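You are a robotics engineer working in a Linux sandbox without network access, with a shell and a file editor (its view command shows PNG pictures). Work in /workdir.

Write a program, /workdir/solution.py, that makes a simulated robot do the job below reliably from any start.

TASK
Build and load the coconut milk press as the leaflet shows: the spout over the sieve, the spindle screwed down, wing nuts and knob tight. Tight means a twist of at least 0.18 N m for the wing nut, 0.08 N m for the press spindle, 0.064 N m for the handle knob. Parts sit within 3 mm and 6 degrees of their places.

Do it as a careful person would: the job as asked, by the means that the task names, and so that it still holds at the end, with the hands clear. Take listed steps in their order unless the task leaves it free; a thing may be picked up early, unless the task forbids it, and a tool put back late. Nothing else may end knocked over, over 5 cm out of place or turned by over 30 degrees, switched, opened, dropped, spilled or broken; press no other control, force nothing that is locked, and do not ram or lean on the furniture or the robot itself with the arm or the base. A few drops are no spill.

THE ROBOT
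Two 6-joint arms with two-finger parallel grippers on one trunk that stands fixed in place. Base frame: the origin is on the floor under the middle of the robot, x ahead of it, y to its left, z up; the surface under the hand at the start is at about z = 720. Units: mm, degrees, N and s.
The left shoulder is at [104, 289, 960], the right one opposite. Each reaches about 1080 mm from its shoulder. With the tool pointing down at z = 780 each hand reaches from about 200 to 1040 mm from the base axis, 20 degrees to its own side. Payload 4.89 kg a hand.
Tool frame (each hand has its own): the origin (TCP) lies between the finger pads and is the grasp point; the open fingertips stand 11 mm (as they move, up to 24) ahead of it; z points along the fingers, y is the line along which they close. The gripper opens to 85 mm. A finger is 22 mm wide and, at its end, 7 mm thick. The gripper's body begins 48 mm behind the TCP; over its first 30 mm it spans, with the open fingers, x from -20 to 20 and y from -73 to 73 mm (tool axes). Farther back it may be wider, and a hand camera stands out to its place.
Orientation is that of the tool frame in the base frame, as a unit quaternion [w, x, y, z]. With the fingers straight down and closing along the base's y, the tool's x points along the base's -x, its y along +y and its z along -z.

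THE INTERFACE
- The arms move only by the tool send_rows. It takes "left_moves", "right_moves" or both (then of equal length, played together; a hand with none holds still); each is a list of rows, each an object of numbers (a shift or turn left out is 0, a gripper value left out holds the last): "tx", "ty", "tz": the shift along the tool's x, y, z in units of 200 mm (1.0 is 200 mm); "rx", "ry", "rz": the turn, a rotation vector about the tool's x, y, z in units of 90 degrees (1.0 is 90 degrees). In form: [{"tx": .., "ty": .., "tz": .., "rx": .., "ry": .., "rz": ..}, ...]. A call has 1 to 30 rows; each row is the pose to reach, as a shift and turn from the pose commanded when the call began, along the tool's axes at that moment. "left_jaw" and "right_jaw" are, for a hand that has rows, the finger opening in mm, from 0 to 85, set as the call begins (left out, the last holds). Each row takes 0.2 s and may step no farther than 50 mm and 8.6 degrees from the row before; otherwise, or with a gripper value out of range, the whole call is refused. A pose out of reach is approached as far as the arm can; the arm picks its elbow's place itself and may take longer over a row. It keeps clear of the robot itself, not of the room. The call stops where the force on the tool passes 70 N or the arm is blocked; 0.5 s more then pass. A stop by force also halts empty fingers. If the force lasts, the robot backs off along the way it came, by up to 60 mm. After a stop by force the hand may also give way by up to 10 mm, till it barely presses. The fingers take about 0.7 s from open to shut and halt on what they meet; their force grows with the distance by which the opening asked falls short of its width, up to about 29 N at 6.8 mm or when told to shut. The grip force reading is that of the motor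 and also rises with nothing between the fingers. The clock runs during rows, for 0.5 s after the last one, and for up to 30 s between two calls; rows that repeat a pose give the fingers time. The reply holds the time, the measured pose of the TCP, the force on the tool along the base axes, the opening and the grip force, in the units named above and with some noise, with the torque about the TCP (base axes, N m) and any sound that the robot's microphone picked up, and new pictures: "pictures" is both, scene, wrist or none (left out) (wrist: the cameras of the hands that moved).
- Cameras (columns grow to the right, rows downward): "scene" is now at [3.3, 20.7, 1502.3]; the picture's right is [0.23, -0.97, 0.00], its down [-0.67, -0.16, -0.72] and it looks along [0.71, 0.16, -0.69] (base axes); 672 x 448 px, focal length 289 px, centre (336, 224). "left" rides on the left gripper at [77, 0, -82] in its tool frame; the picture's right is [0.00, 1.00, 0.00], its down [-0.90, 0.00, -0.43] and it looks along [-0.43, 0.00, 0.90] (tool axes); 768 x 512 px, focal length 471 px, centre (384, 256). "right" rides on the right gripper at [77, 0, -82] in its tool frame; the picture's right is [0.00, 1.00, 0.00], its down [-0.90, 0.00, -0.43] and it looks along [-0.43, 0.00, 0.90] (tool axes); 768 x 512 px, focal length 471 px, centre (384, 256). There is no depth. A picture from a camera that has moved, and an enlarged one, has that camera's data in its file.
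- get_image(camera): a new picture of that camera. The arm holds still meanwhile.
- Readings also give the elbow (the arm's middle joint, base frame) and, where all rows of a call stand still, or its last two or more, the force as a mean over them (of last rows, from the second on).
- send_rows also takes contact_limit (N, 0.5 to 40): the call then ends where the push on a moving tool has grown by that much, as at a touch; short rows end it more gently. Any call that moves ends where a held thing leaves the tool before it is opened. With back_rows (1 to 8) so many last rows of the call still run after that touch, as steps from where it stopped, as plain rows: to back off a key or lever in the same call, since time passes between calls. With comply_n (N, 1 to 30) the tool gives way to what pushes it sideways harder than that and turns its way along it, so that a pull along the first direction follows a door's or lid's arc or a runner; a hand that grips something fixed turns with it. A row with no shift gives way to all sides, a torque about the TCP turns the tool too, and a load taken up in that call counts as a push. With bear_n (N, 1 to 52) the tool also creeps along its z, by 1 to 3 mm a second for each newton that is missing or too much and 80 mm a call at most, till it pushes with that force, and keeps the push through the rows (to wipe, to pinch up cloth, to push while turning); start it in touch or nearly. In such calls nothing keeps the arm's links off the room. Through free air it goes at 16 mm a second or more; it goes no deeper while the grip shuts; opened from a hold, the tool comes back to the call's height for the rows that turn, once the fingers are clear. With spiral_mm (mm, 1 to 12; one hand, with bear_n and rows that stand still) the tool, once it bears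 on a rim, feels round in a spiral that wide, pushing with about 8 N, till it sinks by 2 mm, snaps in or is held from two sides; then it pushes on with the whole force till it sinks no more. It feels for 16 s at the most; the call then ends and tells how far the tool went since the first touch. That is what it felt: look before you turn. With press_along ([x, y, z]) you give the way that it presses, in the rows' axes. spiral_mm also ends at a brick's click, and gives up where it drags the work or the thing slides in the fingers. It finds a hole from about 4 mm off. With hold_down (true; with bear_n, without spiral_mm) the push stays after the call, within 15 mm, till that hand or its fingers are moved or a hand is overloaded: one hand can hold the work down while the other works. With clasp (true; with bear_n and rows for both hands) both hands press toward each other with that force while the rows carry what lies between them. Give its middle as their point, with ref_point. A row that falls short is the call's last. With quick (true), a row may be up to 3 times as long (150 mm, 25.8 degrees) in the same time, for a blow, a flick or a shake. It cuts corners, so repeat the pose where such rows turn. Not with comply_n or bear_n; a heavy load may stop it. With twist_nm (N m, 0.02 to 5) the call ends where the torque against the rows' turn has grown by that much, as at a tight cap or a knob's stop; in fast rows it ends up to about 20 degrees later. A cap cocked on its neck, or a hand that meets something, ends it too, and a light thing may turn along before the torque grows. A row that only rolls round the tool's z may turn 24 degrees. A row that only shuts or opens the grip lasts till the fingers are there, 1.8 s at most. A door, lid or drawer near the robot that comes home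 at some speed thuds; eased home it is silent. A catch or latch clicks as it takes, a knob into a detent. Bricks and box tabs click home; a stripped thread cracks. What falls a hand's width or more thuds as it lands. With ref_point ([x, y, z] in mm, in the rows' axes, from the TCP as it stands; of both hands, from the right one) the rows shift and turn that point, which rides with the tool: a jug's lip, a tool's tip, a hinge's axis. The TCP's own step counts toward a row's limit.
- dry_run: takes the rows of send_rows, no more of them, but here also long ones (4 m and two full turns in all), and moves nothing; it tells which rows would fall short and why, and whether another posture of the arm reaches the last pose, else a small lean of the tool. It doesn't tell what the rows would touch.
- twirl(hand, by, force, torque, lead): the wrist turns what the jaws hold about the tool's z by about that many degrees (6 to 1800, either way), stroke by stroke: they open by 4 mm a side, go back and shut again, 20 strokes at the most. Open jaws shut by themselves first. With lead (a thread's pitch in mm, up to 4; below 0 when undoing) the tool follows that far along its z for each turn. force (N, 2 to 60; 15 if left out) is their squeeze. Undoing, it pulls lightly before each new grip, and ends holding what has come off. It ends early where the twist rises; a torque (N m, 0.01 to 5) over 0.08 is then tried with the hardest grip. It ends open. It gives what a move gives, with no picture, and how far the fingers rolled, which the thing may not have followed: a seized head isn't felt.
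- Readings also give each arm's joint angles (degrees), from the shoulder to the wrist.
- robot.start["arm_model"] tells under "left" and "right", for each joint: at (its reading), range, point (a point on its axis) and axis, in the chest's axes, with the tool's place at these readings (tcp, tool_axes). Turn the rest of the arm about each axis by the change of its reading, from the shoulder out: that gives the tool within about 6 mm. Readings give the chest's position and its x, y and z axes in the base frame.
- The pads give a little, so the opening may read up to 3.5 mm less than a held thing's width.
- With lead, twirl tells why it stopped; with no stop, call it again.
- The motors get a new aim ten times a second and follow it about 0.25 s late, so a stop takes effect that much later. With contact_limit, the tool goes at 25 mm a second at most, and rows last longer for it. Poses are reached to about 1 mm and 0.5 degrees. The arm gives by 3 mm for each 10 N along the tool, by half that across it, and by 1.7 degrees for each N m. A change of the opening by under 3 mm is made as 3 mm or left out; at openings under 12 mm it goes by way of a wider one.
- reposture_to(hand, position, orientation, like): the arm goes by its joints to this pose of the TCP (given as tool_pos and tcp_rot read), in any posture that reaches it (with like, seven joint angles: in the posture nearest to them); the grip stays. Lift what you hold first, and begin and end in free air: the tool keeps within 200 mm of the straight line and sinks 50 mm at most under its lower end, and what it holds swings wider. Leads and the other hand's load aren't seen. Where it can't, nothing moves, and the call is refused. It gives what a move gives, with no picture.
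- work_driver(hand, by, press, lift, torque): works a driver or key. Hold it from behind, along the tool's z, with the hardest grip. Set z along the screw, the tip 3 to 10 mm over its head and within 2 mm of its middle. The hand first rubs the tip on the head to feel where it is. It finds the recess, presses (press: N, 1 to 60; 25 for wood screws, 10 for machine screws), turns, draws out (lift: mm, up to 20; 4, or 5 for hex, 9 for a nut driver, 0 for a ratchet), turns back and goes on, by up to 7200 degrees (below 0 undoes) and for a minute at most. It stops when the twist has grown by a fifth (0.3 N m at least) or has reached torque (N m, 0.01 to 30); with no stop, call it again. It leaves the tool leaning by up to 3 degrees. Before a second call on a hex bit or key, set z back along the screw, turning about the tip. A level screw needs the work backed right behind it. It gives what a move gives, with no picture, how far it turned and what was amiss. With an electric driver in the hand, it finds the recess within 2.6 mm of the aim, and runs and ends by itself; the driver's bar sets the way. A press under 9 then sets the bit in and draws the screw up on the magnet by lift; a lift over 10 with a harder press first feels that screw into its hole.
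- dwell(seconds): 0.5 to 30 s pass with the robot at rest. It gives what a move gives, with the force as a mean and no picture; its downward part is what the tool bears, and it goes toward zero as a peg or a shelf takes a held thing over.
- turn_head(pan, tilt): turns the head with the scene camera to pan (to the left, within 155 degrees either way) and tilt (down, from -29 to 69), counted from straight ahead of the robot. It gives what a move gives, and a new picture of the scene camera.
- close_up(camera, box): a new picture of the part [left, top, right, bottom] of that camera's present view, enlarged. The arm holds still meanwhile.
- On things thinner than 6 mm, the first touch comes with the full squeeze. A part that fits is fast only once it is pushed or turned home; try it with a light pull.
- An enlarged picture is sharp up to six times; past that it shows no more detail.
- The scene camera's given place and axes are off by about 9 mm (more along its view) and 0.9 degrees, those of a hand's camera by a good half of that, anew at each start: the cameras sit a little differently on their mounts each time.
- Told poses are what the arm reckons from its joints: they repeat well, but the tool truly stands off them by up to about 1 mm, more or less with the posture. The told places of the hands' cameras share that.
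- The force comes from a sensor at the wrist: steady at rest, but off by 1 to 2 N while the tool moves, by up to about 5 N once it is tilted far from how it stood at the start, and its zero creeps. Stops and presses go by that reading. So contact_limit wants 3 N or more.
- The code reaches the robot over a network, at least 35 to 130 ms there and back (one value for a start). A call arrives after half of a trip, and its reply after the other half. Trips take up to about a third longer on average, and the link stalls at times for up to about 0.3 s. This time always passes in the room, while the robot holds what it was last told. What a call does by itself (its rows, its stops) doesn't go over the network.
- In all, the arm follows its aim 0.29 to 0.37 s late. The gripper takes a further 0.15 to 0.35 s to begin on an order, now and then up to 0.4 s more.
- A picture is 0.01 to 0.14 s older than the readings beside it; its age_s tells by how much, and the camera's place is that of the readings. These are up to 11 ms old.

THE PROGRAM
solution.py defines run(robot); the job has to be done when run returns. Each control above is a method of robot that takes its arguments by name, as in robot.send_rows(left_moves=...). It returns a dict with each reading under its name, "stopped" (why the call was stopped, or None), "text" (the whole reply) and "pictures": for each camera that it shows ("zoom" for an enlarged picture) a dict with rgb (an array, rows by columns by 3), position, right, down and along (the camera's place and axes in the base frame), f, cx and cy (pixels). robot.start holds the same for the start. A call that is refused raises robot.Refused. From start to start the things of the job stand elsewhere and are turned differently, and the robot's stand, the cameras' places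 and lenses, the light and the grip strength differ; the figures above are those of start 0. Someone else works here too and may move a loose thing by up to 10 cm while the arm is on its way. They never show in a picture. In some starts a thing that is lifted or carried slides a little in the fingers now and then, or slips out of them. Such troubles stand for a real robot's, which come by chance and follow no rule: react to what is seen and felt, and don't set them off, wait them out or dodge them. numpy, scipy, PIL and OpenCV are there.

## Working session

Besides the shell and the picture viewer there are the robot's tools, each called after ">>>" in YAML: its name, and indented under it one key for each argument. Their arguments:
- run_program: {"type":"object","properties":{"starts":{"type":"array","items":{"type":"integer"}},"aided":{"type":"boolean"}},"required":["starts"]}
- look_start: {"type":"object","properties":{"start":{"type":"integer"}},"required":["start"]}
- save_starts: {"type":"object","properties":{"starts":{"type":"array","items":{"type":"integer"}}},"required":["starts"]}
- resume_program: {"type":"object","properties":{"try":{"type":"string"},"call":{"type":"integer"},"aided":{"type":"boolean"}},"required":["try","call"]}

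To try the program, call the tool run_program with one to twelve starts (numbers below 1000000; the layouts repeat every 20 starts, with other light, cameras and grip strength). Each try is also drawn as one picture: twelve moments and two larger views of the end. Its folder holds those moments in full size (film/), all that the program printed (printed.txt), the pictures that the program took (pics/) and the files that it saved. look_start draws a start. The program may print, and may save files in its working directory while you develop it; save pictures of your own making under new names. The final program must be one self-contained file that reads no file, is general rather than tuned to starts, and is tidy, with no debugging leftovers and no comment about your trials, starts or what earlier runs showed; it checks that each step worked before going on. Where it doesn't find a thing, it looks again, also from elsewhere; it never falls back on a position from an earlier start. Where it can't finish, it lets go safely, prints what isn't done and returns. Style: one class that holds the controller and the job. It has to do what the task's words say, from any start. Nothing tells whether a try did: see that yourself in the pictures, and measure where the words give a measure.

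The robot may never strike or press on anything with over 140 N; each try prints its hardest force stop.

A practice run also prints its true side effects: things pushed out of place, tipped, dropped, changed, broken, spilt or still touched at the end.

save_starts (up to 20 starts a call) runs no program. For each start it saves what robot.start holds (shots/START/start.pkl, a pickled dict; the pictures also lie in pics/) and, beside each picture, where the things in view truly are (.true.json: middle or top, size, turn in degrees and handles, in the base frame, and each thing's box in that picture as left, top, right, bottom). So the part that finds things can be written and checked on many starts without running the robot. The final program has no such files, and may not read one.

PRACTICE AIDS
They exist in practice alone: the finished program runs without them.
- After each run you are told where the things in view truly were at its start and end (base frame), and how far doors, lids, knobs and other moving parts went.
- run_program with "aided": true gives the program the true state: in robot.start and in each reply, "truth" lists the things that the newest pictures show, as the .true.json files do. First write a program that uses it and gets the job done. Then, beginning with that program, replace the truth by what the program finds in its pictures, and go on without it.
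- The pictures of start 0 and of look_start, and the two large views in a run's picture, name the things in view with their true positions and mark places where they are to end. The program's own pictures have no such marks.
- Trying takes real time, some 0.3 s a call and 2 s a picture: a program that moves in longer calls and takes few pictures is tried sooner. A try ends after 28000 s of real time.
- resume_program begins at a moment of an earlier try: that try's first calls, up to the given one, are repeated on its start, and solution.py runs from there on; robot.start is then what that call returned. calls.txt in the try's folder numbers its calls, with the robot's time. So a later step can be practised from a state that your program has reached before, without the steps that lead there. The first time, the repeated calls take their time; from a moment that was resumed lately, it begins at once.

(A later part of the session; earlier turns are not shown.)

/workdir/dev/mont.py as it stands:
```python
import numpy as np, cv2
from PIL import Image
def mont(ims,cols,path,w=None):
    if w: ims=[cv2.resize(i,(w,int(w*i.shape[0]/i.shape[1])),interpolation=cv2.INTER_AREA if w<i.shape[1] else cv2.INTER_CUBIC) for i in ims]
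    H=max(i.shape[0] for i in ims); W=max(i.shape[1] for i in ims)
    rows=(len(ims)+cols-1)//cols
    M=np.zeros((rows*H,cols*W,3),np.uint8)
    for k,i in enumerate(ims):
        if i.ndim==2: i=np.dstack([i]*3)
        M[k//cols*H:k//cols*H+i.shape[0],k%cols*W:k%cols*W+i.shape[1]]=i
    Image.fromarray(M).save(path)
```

```bash
cd /workdir; cut -c1-170 runs/006_start0/printed.txt | head -60; cd dev; python3 -c "
import pickle,numpy as np
from mont import *
o=pickle.load(open('../runs/006_start0/views.pkl','rb'))
f=lambda k:o[k]['rgb'][::-1,::-1]
mont([f(f's{i}') for i in range(7)]+[f('s0z'),f('s4z')],3,'../v/a.png',w=600)
mont([f(f's{i}{c}') for i in (0,4,5) for c in 'abc'],3,'../v/b.png',w=500)
mont([f(f'f{w}') for w in (85,56,22,4)]+[f(f'own{w}') for w in (22,4)],2,'../v/c.png',w=700)
"
```

```text
[3]  t=6.4 p=[776.5, 154.2, 1077.8] F=[-0.7, 1.2, 0.6] T=[-0.19, -0.14, 0.03] w=85.2 g=0.0 q=[9.4, 60.9, 0.0, 3.2, 47.4, 87.3, 9.0] stop=None
[9]  t=9.6 p=[781.6, 116.2, 1075.1] F=[0.2, 1.1, 0.2] T=[-0.17, -0.01, 0.01] w=85.2 g=0.0 q=[8.6, 43.8, 0.0, 38.6, 76.7, 75.9, 67.8] stop=None
[15]  t=12.8 p=[780.1, 131.9, 1073.4] F=[0.0, 1.3, 0.9] T=[-0.21, -0.04, 0.04] w=85.2 g=0.1 q=[11.2, 60.0, 0.0, 5.9, 51.4, 87.8, 6.8] stop=None
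[21]  t=14.5 p=[778.8, 132.2, 1072.4] F=[-0.8, 1.1, 1.3] T=[-0.19, -0.15, 0.02] w=85.2 g=0.1 q=[11.8, 61.7, 0.0, 2.5, 49.5, 89.8, 0.2] stop=None
[27]  t=17.6 p=[600.4, 129.9, 1000.0] F=[0.9, -0.3, 0.5] T=[0.07, 0.11, 0.02] w=85.2 g=0.0 q=[18.8, 10.7, 0.0, 109.6, 143.9, 98.0, 17.3] stop=None
[33]  t=20.9 p=[689.3, 306.4, 1013.2] F=[0.0, 0.6, -0.3] T=[-0.1, -0.06, -0.01] w=85.2 g=0.0 q=[-11.0, 14.2, 0.0, 99.1, 121.8, 66.3, -69.4] stop=None
[39]  t=23.6 p=[733.1, 162.8, 1015.4] F=[-0.2, 0.9, 0.7] T=[-0.13, -0.02, 0.0] w=85.2 g=0.0 q=[10.2, 31.4, 0.0, 68.2, 99.7, 90.0, -19.9] stop=None
[47]  t=32.4 p=[560.2, 13.1, 1080.9] F=[-1.9, 0.9, -0.9] T=[-0.19, -0.26, 0.24] w=85.2 g=0.0 q=[8.4, 10.5, 0.0, 106.5, 129.0, 36.1, -75.5] stop=None
[48]  t=34.2 p=[559.7, -199.8, 1000.4] F=[0.3, -0.3, 0.5] T=[0.04, 0.03, 0.0] w=85.2 g=0.1 q=[9.5, 8.5, 0.0, 102.1, 110.4, 89.7, -80.9] stop=None
[52]  t=36.5 p=[559.7, -199.9, 999.3] F=[0.4, -0.3, 0.4] T=[0.05, 0.04, 0.0] w=56.5 g=0.1 q=[9.4, 8.3, 0.0, 102.6, 111.3, 89.7, -80.4] stop=None
[56]  t=38.5 p=[559.8, -199.7, 1000.3] F=[0.1, -0.3, 0.3] T=[0.05, -0.01, -0.01] w=22.5 g=0.1 q=[9.7, 8.6, 0.0, 102.0, 110.5, 90.3, -80.1] stop=None
[60]  t=40.6 p=[560.4, -200.1, 1000.2] F=[0.2, -0.2, 0.2] T=[0.02, 0.02, 0.0] w=4.5 g=0.0 q=[9.4, 8.6, 0.0, 102.0, 110.4, 89.8, -80.9] stop=None
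[66]  t=50.0 p=[639.9, -399.3, 756.6] F=[0.1, -0.2, 0.8] T=[0.0, -0.01, 0.01] w=84.8 g=0.1 q=[-11.4, 33.3, 0.0, 110.8, 144.3, 89.8, -11.4] stop=None
[67] touch 85 t=54.9 p=[640.3, -399.7, 730.9] F=[0.0, 0.0, 1.1] T=[-0.04, -0.02, 0.01] w=84.8 g=0.5 q=[-11.3, 36.4, 0.0, 110.6, 146.8, 90.0, -11.3] stop=stopped in row 21
t: 54.9
left_tool_pos: [560.5, 300.2, 1099.5]
left_tcp_rot: [-0.001, 0.002, 1.0, 0.0]
left_contact_force: [-0.5, 1.1, 0.7]
left_wrist_torque: [-0.15, -0.08, -0.02]
left_gripper_width: 85.2
left_gripper_force: 0.0
left_joint angles: [-1.6, 1.1, 0.0, 95.3, 96.2, 90.0, -1.8]
left_elbow: [68.1, 413.0, 1385.0]
right_tool_pos: [640.3, -399.7, 730.9]
right_tcp_rot: [-0.002, 0.001, 1.0, 0.0]
right_contact_force: [0.0, 0.0, 1.1]
right_wrist_torque: [-0.04, -0.02, 0.01]
right_gripper_width: 84.8
right_gripper_force: 0.5
right_joint angles: [-11.3, 36.4, 0.0, 110.6, 146.8, 90.0, -11.3]
right_elbow: [309.0, -463.0, 1301.9]
right joints allow a turn about the tool's z of: [180.0, -160.0]
chest position: [0.0, 0.1, 959.8]
chest axes: [[1.0, 0.0, 0.0], [0.0, 1.0, 0.0], [0.0, 0.0, 1.0]]
head pan, tilt: [13.0, 43.6]
stopped in row 21 (right hand): the force on the tool changed by as much as was asked; the commanded pose now lies on the row's line, as far along as the tool got
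[68] dwell t=56.0 p=[640.3, -399.7, 730.9] F=[0.0, -0.1, 1.0] T=[-0.04, -0.01, 0.01] w=84.8 g=0.5 q=[-11.3, 36.4, 0.0, 110.6, 146.7, 90.0, -11.3] stop=None
[70]  t=58.9 p=[640.0, -399.5, 756.3] F=[0.1, -0.4, 0.0] T=[0.04, 0.0, -0.04] w=70.0 g=0.0 q=[-11.1, 33.4, 0.0, 110.4, 143.7, 90.5, -11.1] stop=None
[71] touch 70 t=62.7 p=[639.9, -399.9, 736.5] F=[0.0, -0.2, 1.1] T=[0.03, -0.01, 0.0] w=70.0 g=0.1 q=[-11.4, 35.7, 0.0, 110.7, 146.5, 90.0, -11.3] stop=stopped in row 16 
[72] dwell t=63.8 p=[639.9, -399.9, 736.5] F=[0.2, -0.1, 0.7] T=[0.0, 0.0, -0.01] w=70.0 g=0.5 q=[-11.4, 35.7, 0.0, 110.8, 146.5, 90.0, -11.3] stop=None
[74]  t=66.8 p=[639.9, -399.9, 756.1] F=[0.1, -0.2, 0.0] T=[0.01, 0.0, -0.02] w=56.0 g=0.1 q=[-11.4, 33.4, 0.0, 110.6, 144.0, 90.0, -11.4] stop=None
[75] touch 56 t=70.0 p=[639.9, -399.8, 739.9] F=[-0.1, -0.3, 1.1] T=[0.03, -0.03, 0.0] w=56.0 g=0.1 q=[-11.4, 35.3, 0.0, 110.8, 146.1, 90.0, -11.3] stop=stopped in row 13
[76] dwell t=71.0 p=[639.9, -399.8, 739.9] F=[-0.1, 0.2, 0.9] T=[-0.03, -0.01, 0.0] w=56.0 g=0.1 q=[-11.4, 35.3, 0.0, 110.8, 146.1, 90.0, -11.4] stop=None
[78]  t=74.0 p=[640.0, -399.3, 755.7] F=[0.1, -0.4, -0.2] T=[0.05, -0.01, -0.02] w=40.0 g=0.1 q=[-11.3, 33.4, 0.0, 110.6, 144.1, 90.0, -11.3] stop=None
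[79] touch 40 t=76.9 p=[639.4, -399.3, 742.7] F=[0.0, 0.0, 0.7] T=[0.0, 0.01, 0.0] w=40.0 g=0.0 q=[-11.3, 34.9, 0.0, 110.8, 145.8, 90.0, -11.3] stop=stopped in row 11 (ri
[80] dwell t=78.0 p=[639.4, -399.3, 742.7] F=[0.1, 0.2, 0.9] T=[-0.03, 0.01, 0.0] w=40.0 g=0.0 q=[-11.3, 34.9, 0.0, 110.8, 145.8, 90.0, -11.3] stop=None
[82]  t=80.9 p=[640.5, -400.6, 756.1] F=[0.2, -0.2, -0.4] T=[0.03, 0.02, -0.02] w=24.8 g=0.1 q=[-11.4, 33.4, 0.0, 110.5, 144.0, 90.0, -11.4] stop=None
[83] touch 25 t=83.5 p=[640.4, -399.8, 743.9] F=[-0.3, 0.3, 0.5] T=[-0.06, -0.04, 0.01] w=24.8 g=0.1 q=[-11.3, 34.9, 0.0, 110.3, 144.8, 90.2, -11.2] stop=stopped in row 1
[84] dwell t=84.7 p=[640.4, -399.8, 744.0] F=[-0.1, 0.1, 0.4] T=[-0.02, -0.03, 0.01] w=24.8 g=0.0 q=[-11.2, 34.9, 0.0, 110.3, 144.8, 90.2, -11.2] stop=None
[86]  t=87.6 p=[640.0, -399.7, 756.6] F=[0.2, 0.0, 0.0] T=[-0.01, 0.03, -0.04] w=12.0 g=0.0 q=[-11.4, 33.3, 0.0, 110.6, 144.0, 90.0, -11.3] stop=None
[87] touch 12 t=90.4 p=[640.4, -399.8, 744.5] F=[0.2, 0.1, 0.7] T=[-0.02, -0.01, 0.0] w=12.0 g=0.0 q=[-11.4, 34.8, 0.0, 110.7, 145.5, 90.0, -11.3] stop=stopped in row 11 
[88] dwell t=91.5 p=[640.4, -399.8, 744.5] F=[0.1, 0.0, 0.6] T=[-0.01, 0.02, 0.0] w=12.0 g=0.0 q=[-11.4, 34.7, 0.0, 110.7, 145.6, 90.0, -11.3] stop=None
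[90]  t=94.5 p=[640.3, -400.7, 755.6] F=[-0.1, -0.3, -0.2] T=[0.02, -0.01, -0.01] w=0.0 g=23.4 q=[-11.5, 33.4, 0.0, 110.6, 144.1, 90.0, -11.4] stop=None
[91] touch 0 t=97.2 p=[640.0, -400.3, 744.1] F=[-0.2, 0.3, 0.7] T=[-0.05, -0.03, 0.0] w=0.0 g=23.6 q=[-11.5, 34.8, 0.0, 110.5, 145.0, 89.8, -11.5] stop=stopped in row 11 
[92] dwell t=98.3 p=[640.0, -400.3, 744.1] F=[0.1, 0.0, 0.5] T=[-0.01, 0.0, 0.0] w=0.0 g=23.5 q=[-11.5, 34.8, 0.0, 110.5, 144.9, 89.8, -11.5] stop=None
```

View /workdir/v/a.png

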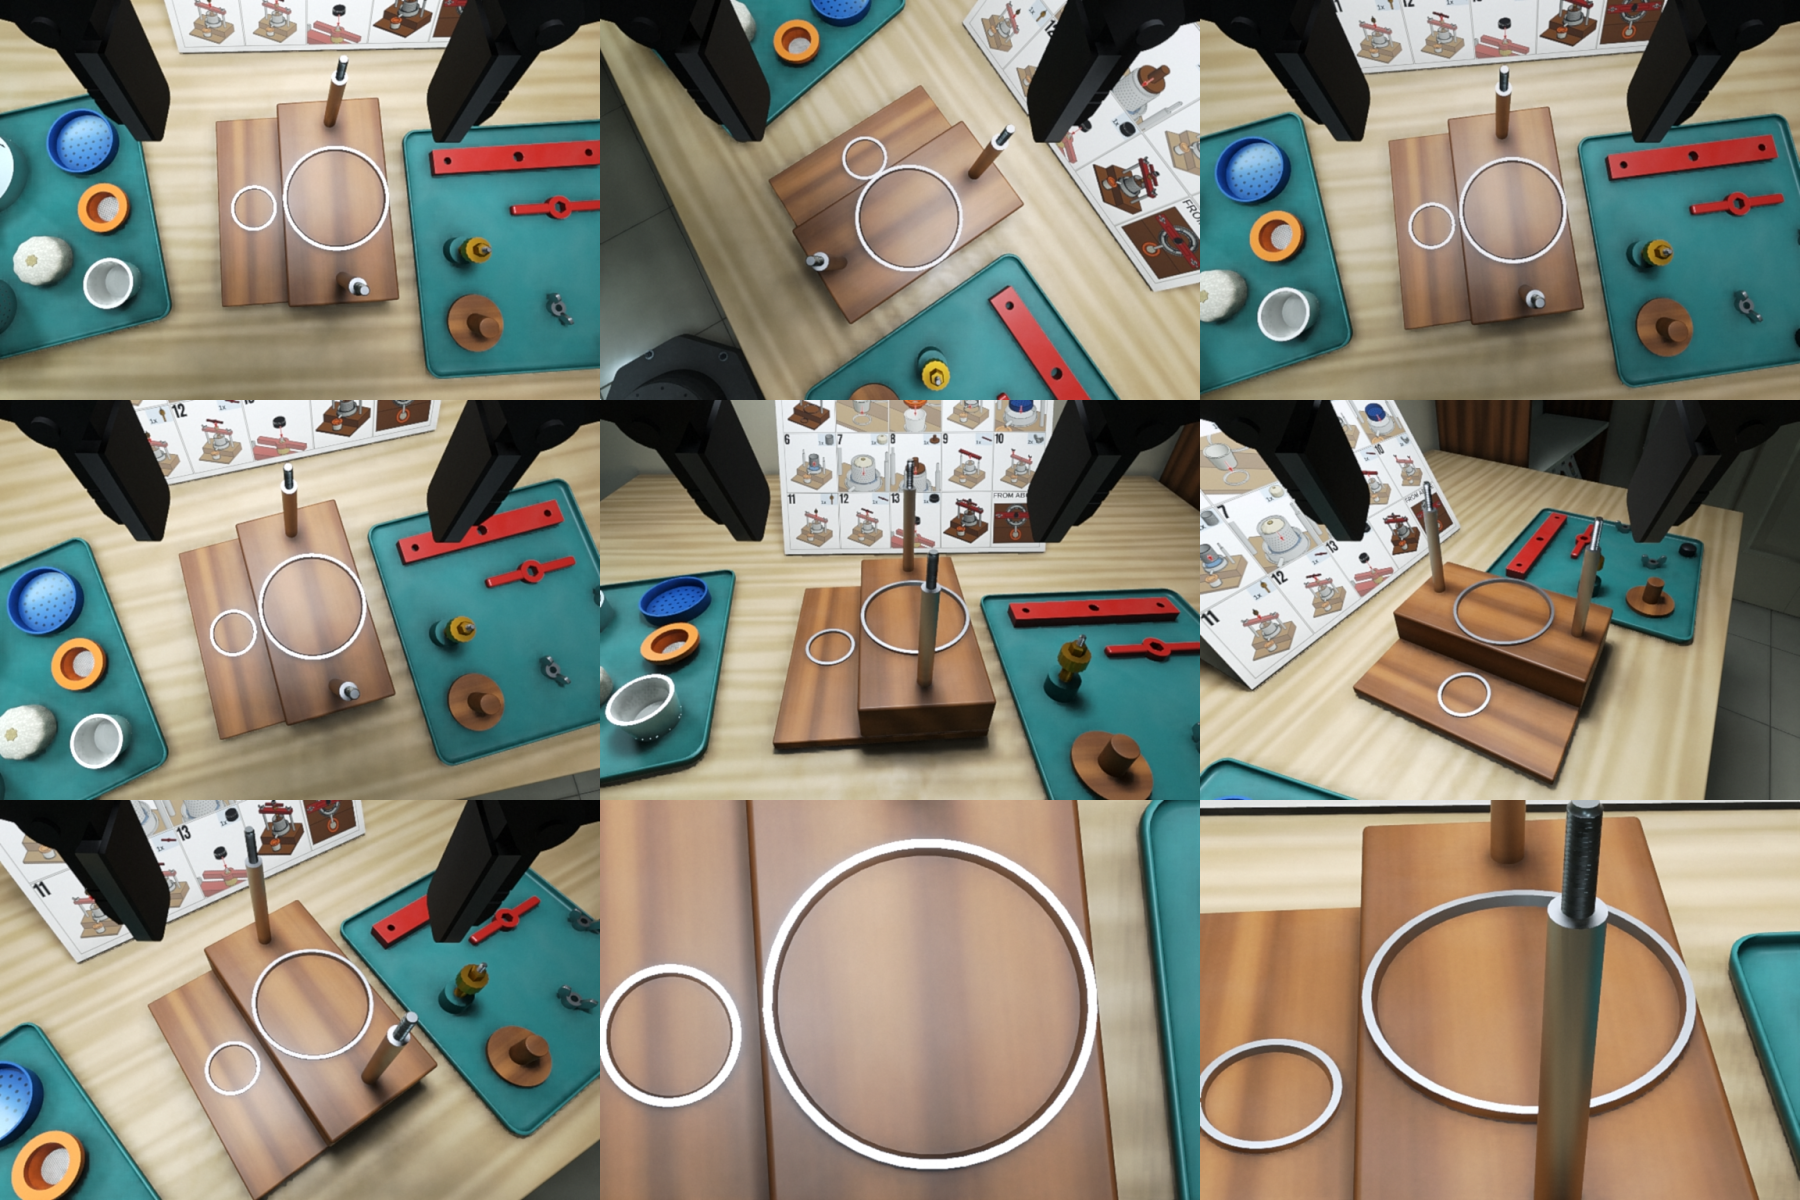

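View /workdir/v/b.png

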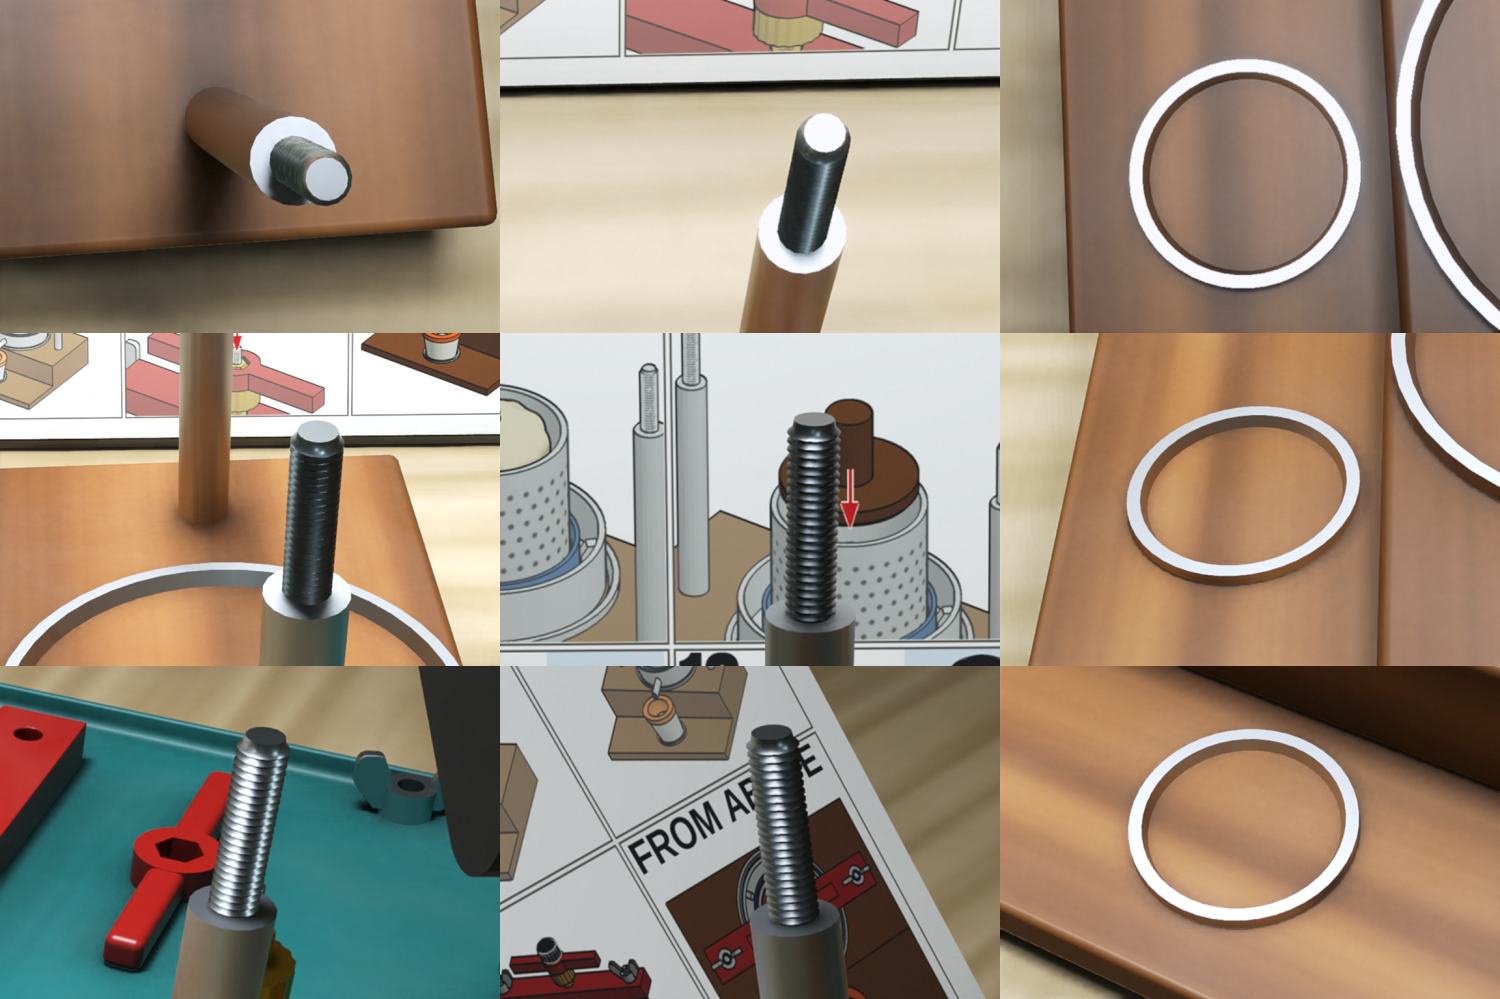

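View /workdir/v/c.png

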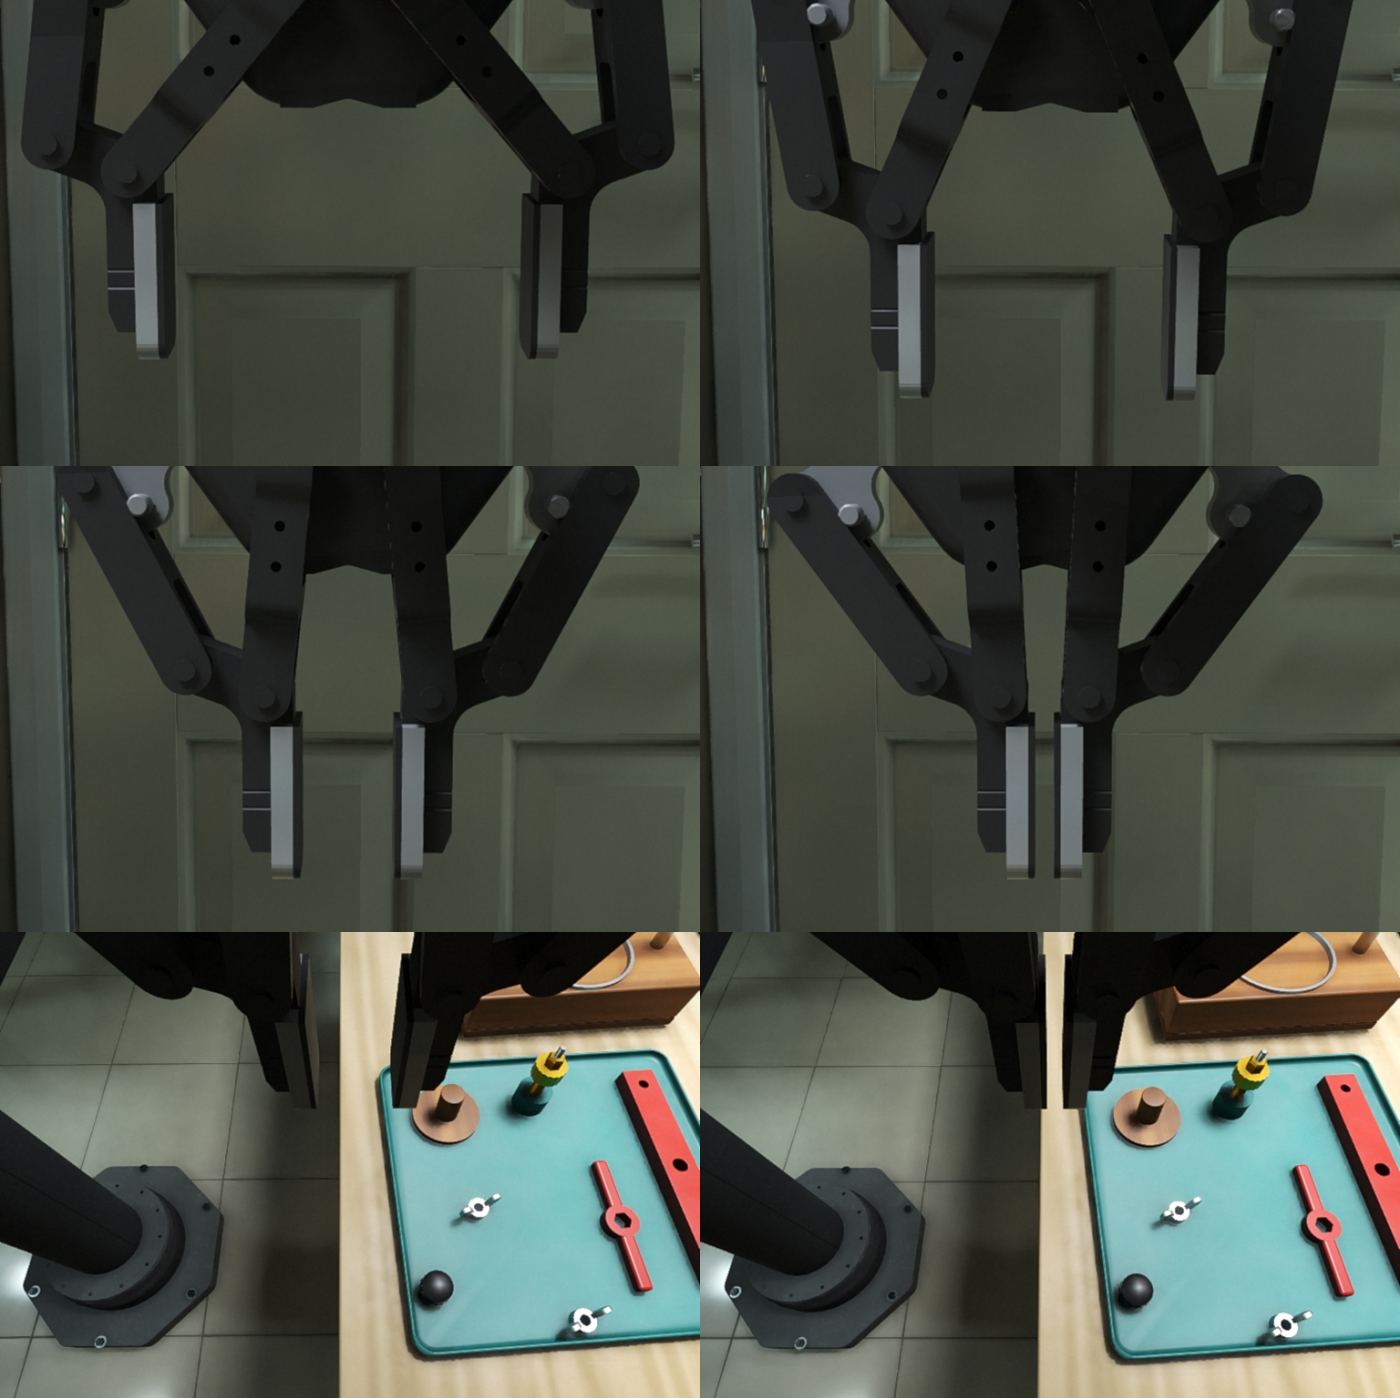

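```bash
cd /workdir/dev; cat > geo.py <<'E'
import numpy as np, cv2, pickle
from scipy.spatial.transform import Rotation as Rot
from scipy.optimize import least_squares
from scipy.ndimage import map_coordinates, gaussian_filter
from mont import mont
def cam(p,d=None):
    A=np.array([p['right'],p['down'],p['along']],float).T; C=np.array(p['position'],float)
    U,_,Vt=np.linalg.svd(A); A=U@Vt
    if d is not None:
        C=C+A@d[:3]; A=A@Rot.from_rotvec(d[3:6],degrees=True).as_matrix()
    return C,A,p['f'],np.array([p['cx'],p['cy']])
def proj(c,X):
    C,A,f,c0=c; q=(np.asarray(X,float)-C)@A
    return c0+f*q[...,:2]/q[...,2:]
def back(c,uv,z):
    C,A,f,c0=c; uv=np.asarray(uv,float); d=np.concatenate([(uv-c0)/f,np.ones(uv.shape[:-1]+(1,))],-1)@A.T
    return C+d*((z-C[2])/d[...,2:])
def circ(c,r,n=90):
    a=np.arange(n)*2*np.pi/n
    return np.c_[c[0]+r*np.cos(a),c[1]+r*np.sin(a),np.full(n,c[2])]
def samp(img,uv):
    return map_coordinates(img,[uv[...,1]-0.5,uv[...,0]-0.5],order=1,mode='nearest')
def edges(p,c,cen,r,span,sign,n=90,chan=None):
    g=p['rgb'].astype(float); g=g.min(2) if chan is None else g@chan; g=gaussian_filter(g,0.8)
    s=np.linspace(-span,span,81); a=np.arange(n)*2*np.pi/n
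    X=np.stack([cen[0]+(r+s)[None]*np.cos(a)[:,None],cen[1]+(r+s)[None]*np.sin(a)[:,None],np.full((n,len(s)),cen[2])],-1)
    uv=proj(c,X); v=samp(g,uv); d=np.gradient(v,axis=1)*sign if sign else np.abs(np.gradient(v,axis=1))
    k=d.argmax(1); H,W=g.shape
    P=uv[np.arange(n),k]; ok=(k>0)&(k<80)&(P[:,0]>2)&(P[:,0]<W-2)&(P[:,1]>2)&(P[:,1]<H-2)
    return P[ok]
def draw(p,c,curves,col=(0,255,0),im=None):
    im=p['rgb'].copy() if im is None else im
    for X in curves:
        uv=proj(c,X)-0.5
        cv2.polylines(im,[np.round(uv*16).astype(np.int32)],True,col,1,cv2.LINE_AA,4)
    return im
E
cat > ba1.py <<'E'
from geo import *
o=pickle.load(open('../runs/006_start0/views.pkl','rb'))
# first: centre-of-ring triangulation with wide search
F={'big':[792,117,778,57.5,'z'],'small':[785,212,732,25,'c'],'a':[704,111,915,3,'a'],'b':[880,123,915,3,'b'],'sa':[704,111,882,7,'a'],'sb':[880,123,882,7,'b']}
from scipy.signal import fftconvolve
def find(p,c,cen,r,rng=12):
    g=gaussian_filter(p['rgb'].astype(float).min(2),1.0)
    best=None
    a=np.arange(48)*2*np.pi/48; e=np.c_[np.cos(a),np.sin(a),0*a]
    dx=np.arange(-rng,rng+.01,0.4); G=np.stack(np.meshgrid(dx,dx,[0.]),-1).reshape(-1,1,3)+np.array(cen)
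    s=np.minimum(samp(g,proj(c,G+e*(r-0.7)))-samp(g,proj(c,G+e*(r+0.9))),80).mean(1)
    return G[s.argmax(),0],s.max()
d=np.zeros(6)
for it in range(4):
    obs=[]
    for i in range(7):
        for k,v in F.items():
            if it==0 and k in('sa','sb'): continue
            p=o[f's{i}{v[4]}']; c=cam(p,d)
            X,s=find(p,c,v[:3],v[3],12 if it==0 else 2)
            if s<25: continue
            P=edges(p,c,X,v[3],1.2,-1)
            obs.append((i,k,p,P))
    keys=list(F)
    def res(x):
        out=[]
        for i,k,p,P in obs:
            v=x[6+4*keys.index(k):][:4]; X=back(cam(p,x[:6]),P,v[2])
            out.append(np.linalg.norm(X[:,:2]-v[:2],axis=1)-v[3])
        return np.concatenate(out+[x[:3]/50,x[3:6]/5])
    x0=np.r_[d,np.concatenate([F[k][:4] for k in keys])]
    s=least_squares(res,x0,loss='cauchy',f_scale=1 if it==0 else 0.2); d=s.x[:6]
    for j,k in enumerate(keys): F[k][:4]=s.x[6+4*j:10+4*j]
    print(it,len(obs),d.round(2),np.median(abs(s.fun)))
for k in F: print(k,np.round(F[k][:4],2))
for i,k,p,P in obs:
    v=np.array(F[k][:4]); X=back(cam(p,d),P,v[2])
    s=least_squares(lambda y:np.linalg.norm(X[:,:2]-y[:2],axis=1)-y[2],v[[0,1,3]],loss='cauchy',f_scale=0.1)
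    print(i,k,(s.x-v[[0,1,3]]).round(2))
for nm,r in(('big',54),('small',22)):
    v=F[nm]; p=o['s0'+v[4]]; c=cam(p,d); X=back(c,edges(p,c,v[:3],r,2,1),v[2]); print(nm,'inner',np.median(np.linalg.norm(X[:,:2]-v[:2],axis=1)))
pickle.dump((d,F),open('ba1.pkl','wb'))
E
python3 ba1.py
```

```text
0 21 [ 1.44  2.84 -2.18 -0.04 -0.41  0.1 ] 0.2238107550571442
1 19 [-0.16  4.89 -3.78  0.27 -0.16 -0.25] 0.11532339428715233
2 19 [-0.1   5.04 -3.65  0.29 -0.17 -0.24] 0.1173544922907066
3 19 [-0.09  5.09 -3.54  0.3  -0.17 -0.21] 0.11519271494314598
big [791.91 113.49 782.24  58.08]
small [32944175.75 21721188.51 33583309.86  7179935.22]
a [703.96 106.54 910.38   3.1 ]
b [878.69 119.8  917.8    3.  ]
sa [ 9.00952428e+09  8.48518967e+09  3.74277710e+08 -3.94789695e+08]
sb [3.55930031e+08 2.62802317e+08 3.82055265e+08 2.76480142e+08]
0 big [-0.08 -0.04  0.03]
0 a [-0.04 -0.09 -0.01]
0 b [-0.02  0.21 -0.01]
1 big [-0.    0.19  0.02]
1 a [-0.78  1.9  -0.02]
1 b [ 0.04 -0.1  -0.01]
2 big [ 0.04 -0.28  0.05]
2 a [-0.05  0.05 -0.01]
2 b [-0.01 -0.24 -0.01]
3 big [0.01 0.01 0.01]
3 a [ 0.06  0.   -0.01]
3 b [-0.05  0.07 -0.01]
4 big [-0.05  0.17 -0.01]
4 b [-0.06  0.88  0.04]
5 big [-0.08  0.04 -0.06]
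5 a [ 0.11  0.13 -0.01]
5 b [1.79 1.29 0.04]
6 big [ 0.19 -0.11  0.  ]
6 a [ 1.64 -2.05  0.01]
big inner 54.799999999999905
small inner nan
numpy/_core/fromnumeric.py:3860: RuntimeWarning: Mean of empty slice.
  return _methods._mean(a, axis=axis, dtype=dtype,
numpy/_core/_methods.py:144: RuntimeWarning: invalid value encountered in scalar divide
  ret = ret.dtype.type(ret / rcount)
```

```bash
cd /workdir/dev; cat > ba1.py <<'E'
from geo import *
o=pickle.load(open('../runs/006_start0/views.pkl','rb'))
F={'big':[792,114,782,58,'z'],'small':[785,205,734,25.5,'c'],'a':[704,108,915,3,'a'],'b':[880,120,915,3,'b'],'sa':[704,108,884,7,'a'],'sb':[880,120,884,7,'b']}
def find(p,c,cen,r,rng=12):
    g=gaussian_filter(p['rgb'].astype(float).min(2),1.0)
    a=np.arange(48)*2*np.pi/48; e=np.c_[np.cos(a),np.sin(a),0*a]
    dx=np.arange(-rng,rng+.01,0.4); G=np.stack(np.meshgrid(dx,dx,[0.]),-1).reshape(-1,1,3)+np.array(cen)
    s=np.minimum(samp(g,proj(c,G+e*(r-0.7)))-samp(g,proj(c,G+e*(r+0.9))),80).mean(1)
    return G[s.argmax(),0],s.max()
d=np.array([0,4,-3,0.2,-.2,-.2])
for it in range(4):
    obs=[]
    for i in range(7):
        for k,v in F.items():
            if k in('sa','sb','a','b') and i in (4,5): continue
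            p=o[f's{i}{v[4]}']; c=cam(p,d)
            X,s=find(p,c,v[:3],v[3],12 if it==0 else 3)
            if it==0: print(i,k,X.round(1),round(s))
            if s<25: continue
            P=edges(p,c,X,v[3],1.2,-1)
            obs.append((i,k,p,P))
    keys=list(F)
    x0=np.r_[d,np.concatenate([F[k][:4] for k in keys])]
    def res(x):
        out=[]
        for i,k,p,P in obs:
            v=x[6+4*keys.index(k):][:4]; X=back(cam(p,x[:6]),P,v[2])
            out.append(np.linalg.norm(X[:,:2]-v[:2],axis=1)-v[3])
        return np.concatenate(out+[(x-x0)/50])
    s=least_squares(res,x0,loss='soft_l1',f_scale=0.3); d=s.x[:6]
    for j,k in enumerate(keys): F[k][:4]=s.x[6+4*j:10+4*j]
    print(it,len(obs),d.round(2),np.median(abs(s.fun)))
for k in F: print(k,np.round(F[k][:4],2))
for i,k,p,P in obs:
    v=np.array(F[k][:4]); X=back(cam(p,d),P,v[2])
    s=least_squares(lambda y:np.linalg.norm(X[:,:2]-y[:2],axis=1)-y[2],v[[0,1,3]],loss='cauchy',f_scale=0.1)
    print(i,k,(s.x-v[[0,1,3]]).round(2),end=' | ')
for nm,r in(('big',54),('small',22)):
    v=F[nm]; p=o['s0'+v[4]]; c=cam(p,d); X=back(c,edges(p,c,v[:3],r,2,1),v[2]); print(nm,'inner',np.median(np.linalg.norm(X[:,:2]-v[:2],axis=1)))
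pickle.dump((d,F),open('ba1.pkl','wb'))
E
python3 ba1.py
```

```text
0 big [791.2 113.6 782. ] 80
0 small [783.4 211.8 734. ] 12
0 a [703.6 106.8 915. ] 77
0 b [879.6 120.  915. ] 77
0 sa [703.2 107.2 884. ] 49
0 sb [880.4 119.6 884. ] 44
1 big [792.  113.2 782. ] 71
1 small [782.6 209.  734. ] 11
1 a [703.6 107.6 915. ] 71
1 b [879.2 119.2 915. ] 68
1 sa [704.  107.2 884. ] 61
1 sb [880.4 119.6 884. ] 38
2 big [791.6 113.2 782. ] 80
2 small [793.8 196.2 734. ] 12
2 a [703.2 107.2 915. ] 73
2 b [880.  119.6 915. ] 79
2 sa [704.  106.8 884. ] 67
2 sb [880.4 119.6 884. ] 43
3 big [791.6 113.6 782. ] 80
3 small [794.2 195.8 734. ] 12
3 a [704. 108. 915.] 58
3 b [879.6 120.  915. ] 80
3 sa [703.2 106.8 884. ] 62
3 sb [880.4 119.6 884. ] 45
4 big [791.6 114.  782. ] 72
4 small [786.6 207.4 734. ] 8
5 big [791.6 114.  782. ] 69
5 small [783.8 206.2 734. ] 10
6 big [792.  113.6 782. ] 80
6 small [785.8 212.2 734. ] 16
6 a [704.4 107.6 915. ] 79
6 b [872.4 115.6 915. ] 47
6 sa [704.4 107.2 884. ] 44
6 sb [883.2 129.6 884. ] 36
0 27 [-0.74  2.68 -3.86 -0.01 -0.06 -0.42] 0.10723386447200411
1 25 [-0.47  3.7  -4.39  0.12 -0.1  -0.29] 0.05819301862445858
2 25 [-0.47  3.72 -4.39  0.12 -0.1  -0.28] 0.0597220525277693
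3 25 [-0.46  3.74 -4.4   0.12 -0.1  -0.27] 0.060215707717887534
big [791.84 113.53 782.17  58.24]
small [785.  205.  734.   25.5]
a [703.78 107.12 915.49   3.05]
b [879.76 119.68 915.79   3.03]
sa [703.75 107.12 885.55   7.08]
sb [879.76 119.7  885.81   7.05]
0 big [-0.05 -0.06 -0.  ] | 0 a [-0.02 -0.   -0.01] | 0 b [ 0.03  0.02 -0.  ] | 0 sa [-0.01  0.02 -0.  ] | 0 sb [-0.    0.03 -0.02] | 1 big [-0.03  0.09  0.  ] | 1 a [ 0.    0.04 -0.01] | 1 b [-0.    0.02 -0.  ] | 1 sa [ 0.05  0.04 -0.04] | 1 sb [-0.03  0.   -0.02] | 2 big [ 0.01 -0.24  0.02] | 2 a [-0.08 -0.13 -0.01] | 2 b [-0.   -0.19 -0.  ] | 2 sa [-0.04 -0.09 -0.02] | 2 sb [-0.06 -0.18 -0.02] | 3 big [-0.01  0.05 -0.02] | 3 a [ 0.03  0.03 -0.01] | 3 b [-0.03  0.14 -0.  ] | 3 sa [ 0.05  0.04 -0.02] | 3 sb [-0.04  0.14 -0.02] | 4 big [-0.06  0.16  0.03] | 5 big [ 0.07  0.05 -0.04] | 6 big [ 0.06 -0.03  0.02] | 6 a [ 0.03  0.05 -0.  ] | 6 sa [ 0.05  0.12 -0.03] | big inner 54.90000000000016
small inner 21.625000000000075
```

```bash
cd /workdir/dev; cat > ba2.py <<'E'
from geo import *
o=pickle.load(open('../runs/006_start0/views.pkl','rb'))
d,F=pickle.load(open('ba1.pkl','rb'))
def fitcirc(pics,d,v,sign=-1,spans=(4,2,1),chan=None,fixz=False):
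    v=np.array(v,float)
    for sp in spans:
        obs=[(p,edges(p,cam(p,d),v[:3],v[3],sp,sign,chan=chan)) for p in pics]; z0=v[2]
        res=lambda v:np.concatenate([np.linalg.norm(back(cam(p,d),P,v[2])[:,:2]-v[:2],axis=1)-v[3] for p,P in obs]+[[(v[2]-z0)*(1000 if fixz else 0.01)]])
        s=least_squares(res,v,loss='soft_l1',f_scale=0.2); v=s.x
    return v.round(2),np.median(abs(s.fun)).round(3)
def tri(pairs,d):
    A=[];b=[]
    for p,uv in pairs:
        C,R,f,c0=cam(p,d); v=R@np.r_[(np.array(uv)-c0)/f,1]; v/=np.linalg.norm(v); M=np.eye(3)-np.outer(v,v); A.append(M); b.append(M@C)
    return np.linalg.lstsq(np.vstack(A),np.concatenate(b),rcond=None)[0]
if __name__=='__main__':
    k=768/500
    fl=lambda u,v:(768-u*k,512-v*k)
    X=tri([(o['s0c'],fl(245,174)),(o['s4c'],fl(243,158)),(o['s5c'],fl(244,158))],d); print(X)
    P=[o[f's{i}c'] for i in (0,2,3,4,5,6)]
    v,e=fitcirc(P,d,[*X,27.5]); print(v,e)
    print(fitcirc(P,d,[*v[:3],v[3]-3],1,(1.5,1)))
    # heights of boards: overlay
    c0=np.array([791.8,113.45]); a=np.arctan2(119.68-107.12,879.76-703.78); ex=np.array([np.cos(a),np.sin(a)]); ey=np.array([-ex[1],ex[0]])
    print('small in stand',(v[:2]-c0)@ex,(v[:2]-c0)@ey)
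    rect=lambda x0,x1,y0,y1,z:np.array([[*(c0+x*ex+y*ey),z] for x,y in((x0,y0),(x1,y0),(x1,y1),(x0,y1))])
    ims=[]
    for n in('s4z','s5z','s5c','s5'):
        p=o[n]; ims.append(draw(p,cam(p,d),[rect(-115,115,-60,60,778),rect(-115,115,-60,140,730),circ([*c0,778],55),circ([*c0,782],55),circ([v[0],v[1],730],v[3]-3)])[::-1,::-1])
    mont(ims,2,'../v/a.png')
E
python3 ba2.py
```

```text
[784.89842638 209.96154351 735.90049367]
[785.02 209.6  737.12  27.64] 0.05
(array([785.01, 209.6 , 737.11,  24.44]), np.float64(0.05))
small in stand 0.08218439905735297 96.38871378810151
```

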